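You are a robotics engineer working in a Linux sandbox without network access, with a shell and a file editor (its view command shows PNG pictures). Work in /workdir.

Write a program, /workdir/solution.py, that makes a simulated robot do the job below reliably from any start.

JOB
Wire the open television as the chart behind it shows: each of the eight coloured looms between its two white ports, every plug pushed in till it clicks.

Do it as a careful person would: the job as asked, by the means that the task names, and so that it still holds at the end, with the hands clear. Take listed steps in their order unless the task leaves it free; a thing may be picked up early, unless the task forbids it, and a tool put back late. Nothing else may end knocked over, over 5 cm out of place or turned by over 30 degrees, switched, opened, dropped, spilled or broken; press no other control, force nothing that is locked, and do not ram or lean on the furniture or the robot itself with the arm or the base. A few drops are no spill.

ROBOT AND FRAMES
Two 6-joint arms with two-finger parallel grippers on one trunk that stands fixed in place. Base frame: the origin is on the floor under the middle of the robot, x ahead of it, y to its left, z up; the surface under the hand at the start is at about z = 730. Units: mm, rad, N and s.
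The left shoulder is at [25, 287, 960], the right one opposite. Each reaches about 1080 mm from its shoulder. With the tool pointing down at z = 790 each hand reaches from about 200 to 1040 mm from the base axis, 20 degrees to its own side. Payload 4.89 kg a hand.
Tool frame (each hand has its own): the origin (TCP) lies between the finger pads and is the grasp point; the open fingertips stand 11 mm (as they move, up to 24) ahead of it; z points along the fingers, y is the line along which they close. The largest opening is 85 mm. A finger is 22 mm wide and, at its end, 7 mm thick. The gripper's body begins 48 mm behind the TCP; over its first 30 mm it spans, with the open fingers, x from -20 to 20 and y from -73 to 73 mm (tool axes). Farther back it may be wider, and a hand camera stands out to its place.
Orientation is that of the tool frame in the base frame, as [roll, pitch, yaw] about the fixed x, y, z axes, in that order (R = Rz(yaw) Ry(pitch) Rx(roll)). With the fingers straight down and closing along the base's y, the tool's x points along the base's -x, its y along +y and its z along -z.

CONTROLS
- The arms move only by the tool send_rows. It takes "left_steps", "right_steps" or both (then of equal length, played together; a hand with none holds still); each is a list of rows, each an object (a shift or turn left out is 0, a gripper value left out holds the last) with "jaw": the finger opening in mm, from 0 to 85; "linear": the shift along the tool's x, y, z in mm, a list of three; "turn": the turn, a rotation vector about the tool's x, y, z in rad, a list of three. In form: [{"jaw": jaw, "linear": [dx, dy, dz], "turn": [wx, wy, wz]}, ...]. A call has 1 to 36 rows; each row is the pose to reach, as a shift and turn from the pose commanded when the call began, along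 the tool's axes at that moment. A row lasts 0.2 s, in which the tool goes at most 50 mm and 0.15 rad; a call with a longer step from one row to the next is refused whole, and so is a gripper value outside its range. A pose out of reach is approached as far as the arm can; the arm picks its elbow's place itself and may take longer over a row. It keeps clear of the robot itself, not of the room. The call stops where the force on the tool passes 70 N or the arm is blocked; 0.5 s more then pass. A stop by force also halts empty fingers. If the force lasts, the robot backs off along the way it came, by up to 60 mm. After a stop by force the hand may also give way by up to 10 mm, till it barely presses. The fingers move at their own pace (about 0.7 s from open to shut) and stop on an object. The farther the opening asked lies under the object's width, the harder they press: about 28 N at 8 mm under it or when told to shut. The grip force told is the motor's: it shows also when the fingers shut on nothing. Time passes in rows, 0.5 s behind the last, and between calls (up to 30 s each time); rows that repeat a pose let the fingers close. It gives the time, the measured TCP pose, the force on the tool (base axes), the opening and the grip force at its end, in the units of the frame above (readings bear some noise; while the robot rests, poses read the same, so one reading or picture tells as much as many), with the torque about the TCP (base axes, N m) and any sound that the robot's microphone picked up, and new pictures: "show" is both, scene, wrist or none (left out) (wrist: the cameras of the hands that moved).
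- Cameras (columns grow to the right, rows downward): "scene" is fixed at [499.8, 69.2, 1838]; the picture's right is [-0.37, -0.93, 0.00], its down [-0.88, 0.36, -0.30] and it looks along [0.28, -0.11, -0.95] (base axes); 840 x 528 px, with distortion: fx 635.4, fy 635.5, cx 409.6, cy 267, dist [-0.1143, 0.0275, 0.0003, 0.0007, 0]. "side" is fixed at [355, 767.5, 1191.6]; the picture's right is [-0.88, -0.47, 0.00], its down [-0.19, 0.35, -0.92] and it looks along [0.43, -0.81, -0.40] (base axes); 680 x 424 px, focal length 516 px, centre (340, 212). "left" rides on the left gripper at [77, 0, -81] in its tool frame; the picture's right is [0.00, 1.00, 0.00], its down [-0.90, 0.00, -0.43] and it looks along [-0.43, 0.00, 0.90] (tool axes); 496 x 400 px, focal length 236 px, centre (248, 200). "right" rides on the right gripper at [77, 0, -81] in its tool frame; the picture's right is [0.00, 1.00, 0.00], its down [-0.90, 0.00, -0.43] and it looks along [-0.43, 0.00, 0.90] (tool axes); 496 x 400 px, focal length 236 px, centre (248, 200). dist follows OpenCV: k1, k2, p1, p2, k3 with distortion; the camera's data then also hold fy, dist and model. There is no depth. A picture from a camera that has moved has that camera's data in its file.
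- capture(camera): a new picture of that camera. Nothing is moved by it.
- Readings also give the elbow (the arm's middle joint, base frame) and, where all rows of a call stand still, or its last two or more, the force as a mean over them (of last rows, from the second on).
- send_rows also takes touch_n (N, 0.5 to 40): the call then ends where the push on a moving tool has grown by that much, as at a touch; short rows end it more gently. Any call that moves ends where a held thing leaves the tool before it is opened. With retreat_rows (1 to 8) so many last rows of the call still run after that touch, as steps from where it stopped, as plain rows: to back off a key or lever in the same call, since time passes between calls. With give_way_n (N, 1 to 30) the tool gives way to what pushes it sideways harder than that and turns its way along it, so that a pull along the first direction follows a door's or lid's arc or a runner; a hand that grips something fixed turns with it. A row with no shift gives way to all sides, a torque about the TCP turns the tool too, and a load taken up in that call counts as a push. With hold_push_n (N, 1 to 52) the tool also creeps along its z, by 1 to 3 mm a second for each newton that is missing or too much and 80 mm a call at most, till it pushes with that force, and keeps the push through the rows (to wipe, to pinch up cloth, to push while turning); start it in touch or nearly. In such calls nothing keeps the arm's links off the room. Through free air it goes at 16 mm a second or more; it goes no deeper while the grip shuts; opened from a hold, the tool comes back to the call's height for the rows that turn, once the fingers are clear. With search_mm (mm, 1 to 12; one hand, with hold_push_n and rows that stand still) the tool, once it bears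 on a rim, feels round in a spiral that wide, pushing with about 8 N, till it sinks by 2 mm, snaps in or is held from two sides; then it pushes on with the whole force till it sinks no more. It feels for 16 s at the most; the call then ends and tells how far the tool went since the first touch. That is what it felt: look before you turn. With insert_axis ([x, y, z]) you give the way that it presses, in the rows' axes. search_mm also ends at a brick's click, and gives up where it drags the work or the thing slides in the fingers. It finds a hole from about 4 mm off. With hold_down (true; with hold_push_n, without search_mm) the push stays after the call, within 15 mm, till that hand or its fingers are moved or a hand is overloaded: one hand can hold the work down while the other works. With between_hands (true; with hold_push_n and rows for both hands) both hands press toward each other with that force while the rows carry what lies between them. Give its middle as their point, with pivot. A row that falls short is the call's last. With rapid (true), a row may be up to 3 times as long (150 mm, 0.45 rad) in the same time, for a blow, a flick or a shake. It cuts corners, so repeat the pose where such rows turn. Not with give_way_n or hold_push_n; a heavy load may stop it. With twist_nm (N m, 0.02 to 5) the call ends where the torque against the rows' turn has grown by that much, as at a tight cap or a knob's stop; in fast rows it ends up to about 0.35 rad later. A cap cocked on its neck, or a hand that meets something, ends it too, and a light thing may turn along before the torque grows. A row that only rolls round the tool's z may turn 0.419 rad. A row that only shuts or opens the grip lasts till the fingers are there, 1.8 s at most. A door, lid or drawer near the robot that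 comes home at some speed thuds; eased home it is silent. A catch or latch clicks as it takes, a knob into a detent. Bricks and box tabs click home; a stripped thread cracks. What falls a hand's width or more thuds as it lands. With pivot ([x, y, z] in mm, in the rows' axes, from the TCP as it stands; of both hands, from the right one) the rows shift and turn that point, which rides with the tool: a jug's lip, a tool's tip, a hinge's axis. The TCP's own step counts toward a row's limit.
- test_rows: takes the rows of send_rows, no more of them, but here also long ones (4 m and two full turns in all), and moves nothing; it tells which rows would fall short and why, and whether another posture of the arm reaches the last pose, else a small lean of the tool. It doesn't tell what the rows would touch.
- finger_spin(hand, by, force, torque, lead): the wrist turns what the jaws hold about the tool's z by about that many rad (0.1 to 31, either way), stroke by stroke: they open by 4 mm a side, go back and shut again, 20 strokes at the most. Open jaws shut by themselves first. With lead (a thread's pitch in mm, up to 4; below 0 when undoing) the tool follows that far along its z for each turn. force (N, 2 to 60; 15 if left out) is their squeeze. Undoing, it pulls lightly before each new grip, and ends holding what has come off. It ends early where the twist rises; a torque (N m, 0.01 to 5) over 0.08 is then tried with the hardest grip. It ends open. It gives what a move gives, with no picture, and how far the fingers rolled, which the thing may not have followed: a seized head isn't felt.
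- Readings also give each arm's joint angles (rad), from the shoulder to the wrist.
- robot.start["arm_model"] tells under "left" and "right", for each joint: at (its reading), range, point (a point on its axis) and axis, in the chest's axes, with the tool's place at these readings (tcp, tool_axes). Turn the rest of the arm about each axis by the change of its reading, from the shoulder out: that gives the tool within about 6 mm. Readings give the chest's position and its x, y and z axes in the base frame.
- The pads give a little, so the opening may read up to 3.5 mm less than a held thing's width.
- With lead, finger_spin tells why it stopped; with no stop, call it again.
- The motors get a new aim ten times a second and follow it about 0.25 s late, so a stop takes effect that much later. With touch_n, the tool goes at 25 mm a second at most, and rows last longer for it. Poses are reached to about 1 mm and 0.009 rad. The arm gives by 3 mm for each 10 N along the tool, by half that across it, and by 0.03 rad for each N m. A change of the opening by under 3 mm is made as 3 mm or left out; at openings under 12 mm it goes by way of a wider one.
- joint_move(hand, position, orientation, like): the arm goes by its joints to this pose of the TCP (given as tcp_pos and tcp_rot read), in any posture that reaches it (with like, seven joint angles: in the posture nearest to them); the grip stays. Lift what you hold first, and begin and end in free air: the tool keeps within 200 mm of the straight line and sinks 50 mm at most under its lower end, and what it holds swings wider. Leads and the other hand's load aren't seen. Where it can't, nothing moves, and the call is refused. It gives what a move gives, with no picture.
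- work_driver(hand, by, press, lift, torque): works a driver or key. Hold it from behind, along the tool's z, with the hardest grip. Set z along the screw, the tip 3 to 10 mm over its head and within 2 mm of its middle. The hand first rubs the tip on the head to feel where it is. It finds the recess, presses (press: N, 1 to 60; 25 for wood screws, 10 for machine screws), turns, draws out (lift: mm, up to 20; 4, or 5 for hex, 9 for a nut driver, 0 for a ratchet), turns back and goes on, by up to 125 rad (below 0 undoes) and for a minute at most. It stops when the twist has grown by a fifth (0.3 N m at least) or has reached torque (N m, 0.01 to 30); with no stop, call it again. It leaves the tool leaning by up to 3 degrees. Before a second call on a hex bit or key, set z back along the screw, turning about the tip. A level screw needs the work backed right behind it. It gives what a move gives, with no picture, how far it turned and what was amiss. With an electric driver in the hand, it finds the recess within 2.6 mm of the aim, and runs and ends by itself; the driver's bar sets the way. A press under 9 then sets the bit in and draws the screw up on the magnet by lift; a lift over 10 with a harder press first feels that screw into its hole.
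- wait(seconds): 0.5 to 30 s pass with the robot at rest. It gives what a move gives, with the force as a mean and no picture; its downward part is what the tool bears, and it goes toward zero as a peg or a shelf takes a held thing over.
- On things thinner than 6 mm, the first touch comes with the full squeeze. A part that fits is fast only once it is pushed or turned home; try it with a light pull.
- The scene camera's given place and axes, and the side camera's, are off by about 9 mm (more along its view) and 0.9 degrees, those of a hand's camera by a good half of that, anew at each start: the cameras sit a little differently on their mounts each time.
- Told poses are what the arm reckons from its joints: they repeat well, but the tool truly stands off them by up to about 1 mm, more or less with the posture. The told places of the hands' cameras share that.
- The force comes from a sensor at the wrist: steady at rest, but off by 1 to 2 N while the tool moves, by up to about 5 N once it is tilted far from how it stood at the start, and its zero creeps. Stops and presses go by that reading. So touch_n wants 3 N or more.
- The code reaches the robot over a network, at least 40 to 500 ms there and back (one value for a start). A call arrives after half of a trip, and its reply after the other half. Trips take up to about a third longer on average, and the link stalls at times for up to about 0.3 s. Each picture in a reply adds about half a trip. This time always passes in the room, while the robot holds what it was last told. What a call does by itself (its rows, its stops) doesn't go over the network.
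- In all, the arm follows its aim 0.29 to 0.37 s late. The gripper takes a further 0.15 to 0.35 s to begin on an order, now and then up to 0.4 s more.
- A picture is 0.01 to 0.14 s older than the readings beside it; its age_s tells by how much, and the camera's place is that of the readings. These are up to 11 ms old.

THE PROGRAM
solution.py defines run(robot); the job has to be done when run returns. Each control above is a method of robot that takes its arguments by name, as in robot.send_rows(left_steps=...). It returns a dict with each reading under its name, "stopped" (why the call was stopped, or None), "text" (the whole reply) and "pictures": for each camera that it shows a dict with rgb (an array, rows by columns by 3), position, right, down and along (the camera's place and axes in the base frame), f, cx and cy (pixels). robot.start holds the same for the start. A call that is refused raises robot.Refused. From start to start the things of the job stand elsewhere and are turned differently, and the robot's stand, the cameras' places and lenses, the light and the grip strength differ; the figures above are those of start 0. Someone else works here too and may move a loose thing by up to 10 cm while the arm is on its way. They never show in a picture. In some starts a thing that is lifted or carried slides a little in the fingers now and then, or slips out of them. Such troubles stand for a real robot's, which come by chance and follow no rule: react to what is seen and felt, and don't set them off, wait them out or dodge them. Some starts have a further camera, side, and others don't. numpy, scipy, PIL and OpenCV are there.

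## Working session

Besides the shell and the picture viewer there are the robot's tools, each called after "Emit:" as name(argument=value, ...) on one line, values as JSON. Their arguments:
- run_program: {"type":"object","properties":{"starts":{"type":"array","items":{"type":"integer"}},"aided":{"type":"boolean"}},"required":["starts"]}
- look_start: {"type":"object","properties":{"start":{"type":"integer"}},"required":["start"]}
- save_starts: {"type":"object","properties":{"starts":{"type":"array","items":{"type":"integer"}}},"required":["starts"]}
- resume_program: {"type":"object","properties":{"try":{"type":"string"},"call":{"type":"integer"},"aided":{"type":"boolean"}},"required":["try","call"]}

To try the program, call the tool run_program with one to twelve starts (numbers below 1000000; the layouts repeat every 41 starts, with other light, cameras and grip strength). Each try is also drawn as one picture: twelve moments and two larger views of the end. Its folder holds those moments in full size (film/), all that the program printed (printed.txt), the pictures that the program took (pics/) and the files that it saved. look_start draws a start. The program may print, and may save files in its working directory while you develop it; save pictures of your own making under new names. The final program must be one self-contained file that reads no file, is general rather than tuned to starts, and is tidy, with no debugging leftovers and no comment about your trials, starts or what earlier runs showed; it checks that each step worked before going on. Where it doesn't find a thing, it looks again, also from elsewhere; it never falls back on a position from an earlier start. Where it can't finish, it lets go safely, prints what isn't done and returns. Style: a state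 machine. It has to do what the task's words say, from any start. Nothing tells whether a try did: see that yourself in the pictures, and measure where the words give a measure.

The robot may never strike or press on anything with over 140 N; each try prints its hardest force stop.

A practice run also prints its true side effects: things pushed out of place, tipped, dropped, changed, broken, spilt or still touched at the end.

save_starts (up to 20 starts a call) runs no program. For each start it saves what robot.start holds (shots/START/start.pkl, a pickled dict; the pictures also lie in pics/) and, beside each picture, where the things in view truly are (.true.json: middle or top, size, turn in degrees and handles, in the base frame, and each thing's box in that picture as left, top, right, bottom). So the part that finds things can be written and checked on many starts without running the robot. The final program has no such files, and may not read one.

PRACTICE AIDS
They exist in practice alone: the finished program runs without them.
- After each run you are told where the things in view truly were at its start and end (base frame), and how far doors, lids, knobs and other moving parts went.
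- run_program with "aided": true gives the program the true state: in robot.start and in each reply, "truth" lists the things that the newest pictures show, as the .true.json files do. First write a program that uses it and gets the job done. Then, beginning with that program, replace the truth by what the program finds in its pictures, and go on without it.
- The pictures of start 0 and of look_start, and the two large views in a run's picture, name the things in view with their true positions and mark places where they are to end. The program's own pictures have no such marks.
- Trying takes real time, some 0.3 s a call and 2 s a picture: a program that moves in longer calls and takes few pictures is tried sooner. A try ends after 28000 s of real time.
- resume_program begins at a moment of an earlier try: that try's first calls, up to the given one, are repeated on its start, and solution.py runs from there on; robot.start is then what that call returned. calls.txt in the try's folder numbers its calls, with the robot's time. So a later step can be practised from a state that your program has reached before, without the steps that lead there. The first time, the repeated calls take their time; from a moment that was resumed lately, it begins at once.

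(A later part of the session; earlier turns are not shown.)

```bash
cd /workdir/dev; cat parts/p3.py parts/p4.py; cat tail.py mk.sh lg.sh
```

```text
# ---------------------------------------------------- fitting edge models

RISING, FALLING, ANY, OUTLINE = range(4)


class Edges:
    """Points along the edges of a model.  Each has its edge's direction, the
    direction across it, and the kind of change that is expected that way."""

    def __init__(self):
        self.parts = []

    def add(self, start, end, across, kind, facing=UP, spacing=2.0):
        """The edge shows to a camera on the side that it is facing."""
        start, end = np.asarray(start, float), np.asarray(end, float)
        length = norm(end - start)
        for share in np.linspace(0, 1, max(2, int(length / spacing) + 1)):
            self.parts.append((start + share * (end - start),
                               (end - start) / length, across, facing, kind))

    def close(self):
        columns = [np.array(column) for column in zip(*self.parts)]
        self.points, self.along, self.across, self.facing, self.kind = columns
        return self


@dataclass
class Matches:
    """Model points, and the lines in a picture on which they should lie."""
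    view: View
    points: np.ndarray
    normals: np.ndarray
    targets: np.ndarray
    sought: int

    def misses(self, model_to_camera):
        pixels = self.view.pixels(apply(model_to_camera, self.points))
        return np.sum((pixels - self.targets) * self.normals, axis=1)

    def share_met(self, model_to_camera, tolerance=0.8):
        met = np.abs(self.misses(model_to_camera)) < tolerance
        return met.sum() / max(self.sought, 1)


def match_edges(view, edges, visible, model_to_camera, reach, likeness=None):
    """Seek each visible edge point up to reach pixels across its edge."""
    def pixels(points):
        return view.pixels(apply(model_to_camera, points))

    spots = pixels(edges.points)
    along = pixels(edges.points + 0.1 * edges.along) - spots
    along /= norm(along, axis=1, keepdims=True) + 1e-9
    normals = along[:, ::-1] * (1, -1)
    across = pixels(edges.points + 0.1 * edges.across) - spots
    normals *= np.sign(np.sum(normals * across, axis=1, keepdims=True))
    points, kind = edges.points[visible], edges.kind[visible, None]
    spots, along, normals = spots[visible], along[visible], normals[visible]
    if not visible.any():
        return Matches(view, points, normals, spots, 0)

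    offsets = np.arange(-reach - 1, reach + 1.01, 0.25)
    lines = spots[:, None] + offsets[:, None] * normals[:, None]
    profile = np.mean([sample(view.rgb, lines + side * along[:, None])
                       for side in (-1, 0, 1)], axis=0)
    change, offsets = profile[:, 4:] - profile[:, :-4], offsets[2:-2]
    brighter = change @ (0.3, 0.5, 0.2)
    strength = np.select([kind == RISING, kind == FALLING],
                         [brighter, -brighter], norm(change, axis=2) / 1.5)
    merit = strength * np.exp(-0.5 * (offsets / reach) ** 2)
    if likeness is not None:
        lines, step = lines[:, 2:-2], 1.5 * normals[:, None]
        inside, outside = (sample(likeness, lines + side * step)
                           for side in (1, -1))
        merit *= np.where(kind == OUTLINE, np.maximum(inside - outside, 0), 1)
    peak = np.zeros(strength.shape, bool)
    peak[:, 1:-1] = ((strength[:, 1:-1] >= strength[:, :-2])
                     & (strength[:, 1:-1] > strength[:, 2:]))
    merit = np.where(peak, merit, 0)
    best = merit.argmax(axis=1)[:, None]
    height = np.take_along_axis(strength, best, axis=1)
    weight = (np.maximum(strength - 0.6 * height, 0)
              * (np.abs(offsets - offsets[best]) < 1.3))
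    offset = (weight * offsets).sum(axis=1) / (weight.sum(axis=1) + 1e-9)
    found = merit.max(axis=1) > 5
    targets = spots + offset[:, None] * normals
    return Matches(view, points[found], normals[found], targets[found],
                   len(points))


def solve_step(misses, slack, scale, guess=None):
    """The nudge that best meets the edges; slack is its expected size."""
    slack = np.asarray(slack, float)
    step = 0 * slack if guess is None else guess
    for _ in range(4):
        now = misses(step)
        slopes = np.transpose([(misses(step + 1e-3 * change) - now) / 1e-3
                               for change in np.diag(slack)])
        weight = 1 / (scale ** 2 + now ** 2) / (1 + (now / 3 / scale) ** 2)
        normal = slopes.T @ (slopes * weight[:, None]) + np.eye(len(slack))
        pull = slopes.T @ (weight * now) + step / slack
        step = step - slack * np.linalg.solve(normal, pull)
    return step


# ------------------------------------------------ finding the television

def television_edges():
    edges = Edges()
    for name, (x0, x1, y0, y1) in BOARDS.items():
        if name.startswith("SPK"):
            continue
        for start, end, inward in (((x0, y0 + 4), (x0, y1 - 4), AWAY),
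                                   ((x1, y0 + 4), (x1, y1 - 4), TOWARD),
                                   ((x0 + 4, y0), (x1 - 4, y0), LEFTWARD),
                                   ((x0 + 4, y1), (x1 - 4, y1), RIGHTWARD)):
            if start[0] < 100:
                edges.add((*start, BOARD), (*end, BOARD), heading(inward), ANY,
                          heading(inward) + 0.02 * UP, spacing=6)
    for loom in LOOMS:
        for port in loom.ports:
            add_port_edges(edges, port, loom.width)
    return edges.close()


def add_port_edges(edges, port, width):
    place = frame((port.x, port.y, BOARD), port.inward)
    inward, left = place[:3, 0], place[:3, 1]
    mouth, half, top = width / 2 - 0.75, width / 2 + 1.27, PORT_TOP - BOARD

    def add(start, end, across, kind, facing):
        edges.add(apply(place, start), apply(place, end), across, kind, facing)

    open_side = -inward - 0.4 * UP
    add((0, 1 - mouth, 1.85), (0, mouth - 1, 1.85), UP, FALLING, open_side)
    add((0, 1 - mouth, 9.7), (0, mouth - 1, 9.7), -UP, FALLING, open_side)
    add((0.94, 2 - half, top), (0.94, half - 2, top), inward, RISING,
        inward - 0.3 * UP)
    for side in (-1, 1):
        add((0, side * mouth, 3.3), (0, side * mouth, 8.2), -side * left,
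            FALLING, open_side)
    if port.name == "LIGHT":
        return
    back = PORT_DEPTH - 0.94
    add((back, 2 - half, top), (back, half - 2, top), -inward, RISING,
        -inward - 0.6 * UP)
    for side in (-1, 1):
        y = side * (half - 0.94)
        add((2, y, top), (PORT_DEPTH - 2, y, top), -side * left, RISING,
            -side * left - 0.6 * UP)


TELEVISION = television_edges()


def chroma(rgb):
    logs = np.log(rgb + 4.0)
    return logs[..., :2] - logs[..., 1:]


def find_boards(view, area, yaws):
    """The place of the orange and green boards within an area, as a frame,
    and the share of their faces that was seen there."""
    cell = 2.5
    xs, ys = np.arange(*area[:2], cell), np.arange(*area[2:], cell)
    x, y = np.meshgrid(xs, ys, indexing="ij")
    points = np.dstack([x, y, np.full_like(x, BOARD)])
    red, green = np.moveaxis(chroma(view.read(view.rgb, points)), -1, 0)
    free = view.shows(points)
    seen = {("POWER", "SWITCH"): free & (red > 0.15) & (green > 0.35),
            ("MAIN", "PANEL"): free & (red < -0.3) & (green > 0.15)}
    rows, columns = 64, 96
    x, y = np.mgrid[-rows:rows + 1, -columns:columns + 1] * cell
    best = (-np.inf, None)
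    for yaw in yaws:
        u = x * np.cos(yaw) + y * np.sin(yaw)
        v = y * np.cos(yaw) - x * np.sin(yaw)
        score = faces = 0
        for names, image in seen.items():
            face = np.any([within(BOARDS[name], u, v) for name in names], 0)
            pattern = np.where(face, 1.0, -within(CASE, u, v).astype(float))
            score += cv2.matchTemplate(np.float32(image), np.float32(pattern),
                                       cv2.TM_CCORR)
            faces += face.sum()
        i, j = np.unravel_index(score.argmax(), score.shape)
        if score[i, j] / faces > best[0]:
            best = (score[i, j] / faces,
                    frame((xs[i + rows], ys[j + columns], 0), yaw))
    return best[::-1]


def match_television(view, reach, farthest=380.0):
    camera = view.camera
    sight = camera[:3, 3] - TELEVISION.points
    visible = ((np.sum(sight * TELEVISION.facing, axis=1) > 0)
               & (norm(sight, axis=1) < farthest)
               & view.shows(TELEVISION.points))
    return match_edges(view, TELEVISION, visible, inv(camera), reach)


def register(view, slack, reaches, farthest=380.0):
    """Correct a view's pose so that the television's edges fit it."""
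    for reach in reaches:
        matches = match_television(view, reach, farthest)
        view.correction = np.eye(4)
        tool, mount = view.tool, view.hand.mount
        view.correction = nudge(solve_step(
            lambda step: matches.misses(inv(tool @ nudge(step) @ mount)),
            slack, scale=reach / 3))
    return matches


def register_widely(view):
    """Register a view whose pose may be two centimetres off.  Gives the
    matches and the share of the edges that they meet."""
    across = range(-21, 22, 7)
    best = (None, -1.0)
    for shift in sorted(itertools.product(across, across, (0, -9, 9)), key=norm):
        view.correction = frame(shift)
        matches = register(view, [10] * 3 + [0.02] * 3, (6, 4, 3, 2, 1.5))
        share = matches.share_met(inv(view.camera))
        if share > best[1]:
            best = (matches, share)
        if share > 0.75:
            break
    view.correction = np.eye(4)
    return best


def solve_mounts(hands, start, sightings):
    """Solve for the cameras' mounts and the television's place at once."""
    def adopt(step):
        for index, hand in enumerate(hands):
            hand.base_to_tv = frame(step[:3], step[3]) @ start
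            hand.mount = hand.told_mount @ nudge(step[4 + 6 * index:][:6])

    def misses(step):
        adopt(step)
        return np.concatenate([seen.misses(inv(seen.view.camera)) for seen in sightings])

    for seen in sightings:
        seen.view.correction = np.eye(4)
    slack = [15, 15, 0.01, 0.04] + ([6] * 3 + [0.012] * 3) * len(hands)
    step = None
    for scale in (20, 5, 2, 0.7):
        step = solve_step(misses, slack, scale, step)
    adopt(step)


def calibrate(hands, views):
    """Fit the cameras to views of the television, the clearest views first.
    Gives the share of the edges that are met, for the poorer camera."""
    start = hands[0].base_to_tv
    for kept in (3, 4):
        sightings = []
        for hand in hands:
            found = [register_widely(view) for view in views if view.hand is hand]
            sightings += [seen for seen, _ in sorted(found, key=lambda pair: -pair[1])[:kept]]
        solve_mounts(hands, start, sightings)
    for _ in range(2):
        solve_mounts(hands, start, [register(view, [3] * 3 + [0.01] * 3, (3, 2, 1.5, 1.5))
                                    for view in views])
    return min(np.mean([match_television(view, 1.5).share_met(inv(view.camera))
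                        for view in views if view.hand is hand]) for hand in hands)


def balance_white(hand, views):
    """Scale the camera's channels so that the steel pan is grey and the
    white board has a set brightness."""
    def colour(area, height):
        x, y = np.mgrid[area[0]:area[1]:3.0, area[2]:area[3]:3.0]
        points = np.dstack([x, y, np.full_like(x, height)])
        return np.median(np.vstack([view.read(view.rgb, points)[view.shows(points)]
                                    for view in views]), axis=0)

    grey = colour((-80, -10, -190, 190), PAN)
    white = colour((-125, -110, 12, 68), BOARD)
    hand.gain = np.float32(200 / grey / np.mean(white / grey))


# ------------------------------------------------------- seeing the looms

HIDDEN, ON_BENCH, ON_PAN = range(3)
NO_LOOM, UNSEEN = -1, -2
SHEENS = (0, 45)
COARSEST_SCALE = 0.7


def floor_image(view):
    """For each pixel, whether it shows the bench, the pan or neither."""
    image = np.full(view.clear.shape, HIDDEN, np.uint8)
    to_camera = inv(view.camera)

    def paint(corners, value):
        view.paint(image, apply(to_camera, corners), value)

    paint(box_corners(BENCH_AREA[:2], BENCH_AREA[2:], (BENCH,)), ON_BENCH)
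    chart = box_corners((0, 20), (-CHART_HALF, CHART_HALF), (BENCH, CHART_TOP))
    chart[:, 0] += CHART_FOOT + CHART_SLOPE * (chart[:, 2] - BENCH)
    paint(chart, HIDDEN)
    paint(box_corners(CASE[:2], CASE[2:], (BENCH, PAN)), HIDDEN)
    paint(box_corners(PAN_AREA[:2], PAN_AREA[2:], (PAN,)), ON_PAN)
    for (x0, x1, y0, y1), foot, top in SOLIDS:
        paint(box_corners((x0 - 1, x1 + 1), (y0 - 1, y1 + 1), (foot, top)), HIDDEN)
    image[view.clear == 0] = HIDDEN
    return image


def floor_colour(rgb, floor):
    """The colour that the bare floor would have at each pixel."""
    result = np.full_like(rgb, 100)
    tint = chroma(rgb)
    shown = [kind for kind in (ON_BENCH, ON_PAN) if np.sum(floor == kind) > 300]
    for kind in sorted(shown, key=lambda kind: -np.sum(floor == kind)):
        area = floor == kind
        bare = area & (norm(tint - np.median(tint[area], axis=0), axis=2) < 0.13)
        weighted = np.dstack([rgb * bare[..., None], bare]).astype(np.float32)
        spread = (cv2.GaussianBlur(weighted, (0, 0), 6)
                  + 0.02 * cv2.blur(weighted, (91, 91))
                  + 1e-4 * weighted.mean(axis=(0, 1)))
        colour = spread[..., :3] / (spread[..., 3:] + 1e-9)
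        fresh = area | (result == 100).all(axis=2)
        result[fresh] = colour[fresh]
    return result


def shade_image(ground, floor):
    """How much of the usual light falls on the floor at each pixel."""
    light, shade = ground.sum(axis=2), np.ones(floor.shape, np.float32)
    for area in (floor == ON_BENCH, floor == ON_PAN):
        if area.any():
            shade[area] = np.clip(light[area] / np.median(light[area]) / 0.8, 0.45, 1)
    return shade[..., None]


class Colours:
    """A view taken apart: each pixel as a blend of one loom and the floor."""

    def __init__(self, view):
        self.view, self.floor = view, floor_image(view)
        rows, columns = np.indices(self.floor.shape)
        self.spots = view.locate(columns, rows, PLUG_HALF
                                 + np.where(self.floor == ON_BENCH, BENCH, PAN))
        self.scale = view.scale(self.spots)
        rgb = cv2.GaussianBlur(view.rgb, (0, 0), 0.7) * view.hand.gain
        ground = floor_colour(rgb, self.floor)
        shade = shade_image(ground, self.floor)
        rgb, ground = rgb / shade, ground / shade

        def extended(colour):
            """A fourth channel asks that the shares add up to about one."""
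            return np.concatenate([colour, np.full_like(colour[..., :1], 22)], -1)

        def dot(a, b):
            return np.einsum("...i,...i", a, b)

        rgb, ground = extended(rgb), extended(ground)
        gg, gp, pp = dot(ground, ground), dot(ground, rgb), dot(rgb, rgb)
        shares, misfits = [], []
        for loom, sheen in itertools.product(LOOMS, SHEENS):
            colour = extended(np.float32(loom.colour) + sheen)
            cc, cg, cp = colour @ colour, ground @ colour, rgb @ colour
            bare = np.maximum((cc * gp - cg * cp) / (cc * gg - cg * cg), 0)
            own = np.maximum((cp - bare * cg) / cc, 0)
            share = own / (own + bare + 1e-6)
            misfit = np.sqrt(np.maximum(pp - own * cp - bare * gp, 0))
            shares.append(share)
            misfits.append(np.where(share > (0.7 if sheen else 0), misfit, np.inf))
        shares, misfits = (np.reshape(stack, (len(LOOMS), len(SHEENS), *gg.shape))
                           for stack in (shares, misfits))
        shares = np.where(misfits[:, 0] <= misfits[:, 1], shares[:, 0], shares[:, 1])
        misfits = misfits.min(axis=1)
        plain = np.sqrt(np.maximum(pp - gp * gp / gg, 0))
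        coloured = (plain > 9) & (rgb[..., :3].max(axis=2) > 34)
        fits = coloured & (misfits < np.minimum(misfits.min(axis=0) + 5,
                                                0.7 * plain))
        self.shares = np.float32(shares * fits)
        best = misfits.argmin(axis=0)
        share = np.take_along_axis(self.shares, best[None], axis=0)[0]
        self.labels = np.where(share > 0.35, best, NO_LOOM)

    def likeness(self, loom):
        return self.shares[LOOMS.index(loom)]




# ======================= practice tail =======================
import pickle, time, traceback, copy as _copy
np.set_printoptions(suppress=True, precision=2, linewidth=200)
_LOG = open('log.txt', 'w'); _N = dict(call=0, view=0, t=0.0, state='')
def log(*a):
    print(f"[{_N['call']} {_N['t']:.0f}s]", *a, file=_LOG, flush=True)
def _rpy(T): return np.degrees(Rotation.from_matrix(T[:3, :3]).as_euler('ZYX'))
def _pose(T): return f'{T[:3,3].round(1)}{_rpy(T).round(1)}'
class _Spy:
    def __init__(s, robot): s.robot = robot; s.start = robot.start; s.Refused = robot.Refused; s.truth = []
    def send_rows(s, **k):
        _N['call'] += 1; r = s.robot.send_rows(**k); _N['t'] = r['time']; s.last = r; return r
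    def capture(s, **k):
        _N['call'] += 1; r = s.robot.capture(**k); s.truth = r.get('truth', []); return r
_send, _look = Hand.send, Hand.look; DROP = [0, 0]; _NOTES = []; _rng = np.random.default_rng()
def _send2(h, rows, **o):
    if _N['state'] == 'CARRY' and _rng.random() < DROP[0] and DROP[1] > 0:
        DROP[1] -= 1; k = _rng.integers(1, len(rows) + 1); _send(h, rows[:k], **o); w0 = h.jaw
        _send(h, [{'jaw': w0 + 14}] * 5); _send(h, [{'jaw': 0.0}] * 4); log('!! INJECTED DROP', h.tool[:3, 3].round(), h.jaw); _NOTES.append(f"{_N['call']}:DROP"); return False
    ok = _send(h, rows, **o); r = h.robot.last; h.force = h.base_to_tv[:3, :3] @ r[h.side + '_contact_force']
    if h.stopped or r.get('heard') or _N['state'] in ('INSERT', 'GRASP', 'PUT_DOWN', 'ALIGN', 'CARRY', 'RELEASE', 'TURN_OVER'):
        c = h.coordinates(h.tool)
        log('   ', h.side[0], len(rows), ' '.join(f'{k[:5]}{v}' for k, v in o.items() if k not in ('insert_axis', 'pivot')), c[:3].round(1), np.degrees(c[3:]).round(1), 'F', h.force.round(1), 'jaw', h.jaw, r.get('heard') or '', (h.stopped or '').split('): ')[-1][:50], *[l[-22:] for l in r['text'].split('\n') if 'first touch' in l])
    return ok
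def _look2(h):
    v = _look(h); _N['view'] += 1
    pickle.dump(dict(side=h.side, rgb=np.uint8(v.rgb), lens=v.lens, tool=v.tool_in_base, jaw=v.jaw, truth=h.robot.truth), open('v%03d_%s.pkl' % (_N['view'], _N['state']), 'wb'))
    if _N['state'] not in ('CALIBRATE',): log('    view', _N['view'], h.side[0], v.tool[:3, 3].round())
    return v
Hand.send, Hand.look = _send2, _look2
def _wrap(name, show):
    f = globals()[name]
    def g(*a, **k):
        r = f(*a, **k); show(r, *a, **k); return r
    globals()[name] = g
def _truth(h, loom, P):
    ts = [t for t in h.robot.truth if t['name'] == loom.name + ' plug']
    if not ts: return ''
    t = min(ts, key=lambda t: norm(apply(h.base_to_tv, t['centre']) - P[:3, 3]))
    return f"TRUE d{(apply(h.base_to_tv, t['centre']) - P[:3, 3]).round(1)} yaw{t.get('yaw', 0) + 90} tilt{t.get('tilt')}"
_wrap('measure_plug', lambda r, pics, loom, near: log('    measured', r and (_pose(r.frame), float(round(r.score, 2)), _truth(pics[0].view.hand, loom, r.frame))))
def _held(r, pics, loom, guess, slack, reaches=(), held=False):
    if held: log('    held', slack[0], difference(guess, r[0]) * (1, 1, 1, 57, 57, 57), round(r[1], 2), _truth(pics[0].view.hand, loom, r[0]))
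_wrap('fit_plug', _held)
_wrap('register', lambda r, v, *a: _N['state'] == 'ALIGN' and log('    register', difference(np.eye(4), v.correction) * (1, 1, 1, 57, 57, 57), r.sought, round(r.share_met(inv(v.camera)), 2)))
_wrap('calibrate', lambda r, *a: log('    miss', round(r, 2)))
_wrap('stands_out', lambda r, pics, loom, port: log('    out', loom.name, port.name, round(r, 2)))
def _desc(p):
    if p is None: return None
    g = p.grip; c = g.hand.coordinates(g.tool); e = p.legs[-1].frames if p.legs else [g.piece] * 2
    return f"{g.loom.name} {g.hand.side[0]} {'ends' if g.by_ends else 'plug' if g.plug else 'cord'} {_pose(g.piece)} tool{np.degrees(c[3:]).round()} jaw{g.jaw:.0f} b{bite(g.plug, g.tool) if g.plug else 0:.2f} gc{g.cost:.1f} -> {p.port.name if p.port else np.r_[e[-1][:2,3],np.degrees(yaw_of(e[-1]))].round()} lay{np.degrees(yaw_of(e[1])):.0f} c{p.cost:.1f}"
_Spy.__reduce__ = lambda s: (dict, ())
def _snapshot(w, state):
    L = w.layout
    d = dict(hands=[{k: v for k, v in vars(h).items() if k not in ('robot', 'surroundings')} for h in w.hands], hand=w.hands.index(w.hand), labels=np.int8(L.labels),
             seated=[(i, j) for i, l in enumerate(LOOMS) for j, p in enumerate(l.ports) if p in L.seated], plugs=[(LOOMS.index(p.loom), p.frame, p.score) for p in L.plugs],
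             plain={k: _copy.deepcopy(v) for k, v in vars(w).items() if isinstance(v, (int, float, list, bool)) and k not in ('hands', 'failures')},
             failures=[(LOOMS.index(g.loom), g.piece, g.tool) for g in w.failures],
             counters={k: {LOOMS.index(l): n for l, n in v.items()} for k, v in vars(w).items() if isinstance(v, Counter)}, state=state.name, n=dict(_N))
    import zlib
    open('s%04d_%s.pk' % (_N['call'], state.name), 'wb').write(zlib.compress(pickle.dumps(d)))
def _restore(path, robot):
    import zlib
    d = pickle.loads(zlib.decompress(open(path, 'rb').read())); w = Wiring.__new__(Wiring); w.hands = []
    for v in d['hands']:
        h = Hand.__new__(Hand); vars(h).update(v); h.robot = robot; h.surroundings = Obstacles(Layout()); w.hands.append(h)
    w.hand = w.hands[d['hand']]; L = w.layout = Layout(); L.labels = d['labels'].astype(int)
    L.seated = {LOOMS[i].ports[j] for i, j in d['seated']}; L.plugs = [Plug(LOOMS[i], f, s) for i, f, s in d['plugs']]
    w.plan_made = w.holding = None; w.upsets = 0; w.doubts = 0; w.twists = {}; vars(w).update(d['plain']); w.failures = [Grip(None, LOOMS[i], None, p, t, 0, 0) for i, p, t in d.get('failures', [])]
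    for k, v in d['counters'].items(): setattr(w, k, Counter({LOOMS[i]: n for i, n in v.items()}))
    _N.update(d['n']); return w, State[d['state']]
RESUME = None; STOP = lambda w, state: False; HOOK = None
def run(robot):
    robot = _Spy(robot); t0 = time.time(); cpu = time.process_time(); notes = _NOTES
    w, state = _restore(RESUME, robot) if RESUME else (Wiring(robot), State.FIND_SET)
    try:
        while state and not STOP(w, state):
            if state in (State.SURVEY, State.PLAN, State.VERIFY): _snapshot(w, state)
            _N['state'] = state.name; log(state.name, len(w.layout.seated), w.stale if state is State.SURVEY else '')
            new = (HOOK and HOOK(w, state)) or w.step(state)
            if state is State.CALIBRATE: pickle.dump((w.hands[0].base_to_tv, [(h.mount, h.gain) for h in w.hands]), open('cal.pkl', 'wb'))
            if state is State.SURVEY: log('    plugs', ' '.join(f'{p.loom.name}{p.frame[:2,3].round()}{p.score:.1f}' for p in w.layout.plugs))
            if state in (State.PLAN, State.INSPECT) and new in (State.INSPECT, State.GRASP): log('    plan', _desc(w.plan_made))
            usual = dict(FIND_SET='CALIBRATE', CALIBRATE='SURVEY', SURVEY='PLAN', PLAN='INSPECT VERIFY', INSPECT='GRASP', GRASP='CARRY', CARRY='ALIGN', ALIGN='INSERT', INSERT='RELEASE', PUT_DOWN='RELEASE', TURN_OVER='RELEASE', RELEASE='SURVEY', VERIFY='FINISH')
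            if state is State.CARRY and new is State.RELEASE and not w.plan_made.port and w.plan_made.grip.holds():
                notes.append(f"{_N['call']}:shift({w.plan_made.grip.loom.name})"); log('!!', notes[-1])
            elif new and new.name not in usual.get(state.name, new.name):
                notes.append(f"{_N['call']}:{state.name}>{new.name}({w.plan_made.grip.loom.name if w.plan_made else ''})"); log('!!', notes[-1])
            state = new
    except Exception:
        log(traceback.format_exc()); print(traceback.format_exc()[-900:])
    s = f"seated {len(w.layout.seated)} sim {_N['t']:.0f}s real {time.time()-t0:.0f}s cpu {time.process_time()-cpu:.0f}s " + ' '.join(notes)
    log('END', s); print(s[:900])
#!/bin/bash
# mk.sh [extra python lines]
cd /workdir; cat dev/parts/p?.py dev/tail.py > solution.py; [ -n "$1" ] && echo "$1" >> solution.py
python -c "import ast;ast.parse(open('solution.py').read())"
#!/bin/bash
# lg.sh run start a b
awk -F'[][ ]' -v a=$3 -v b=$4 '$2>=a && $2<=b' /workdir/runs/$(printf %03d $1)_start$2/log.txt | sed -e 's/  */ /g' -e 's/\[ /[/g' -e 's/ \]/]/g' | cut -c1-${5:-200}
```

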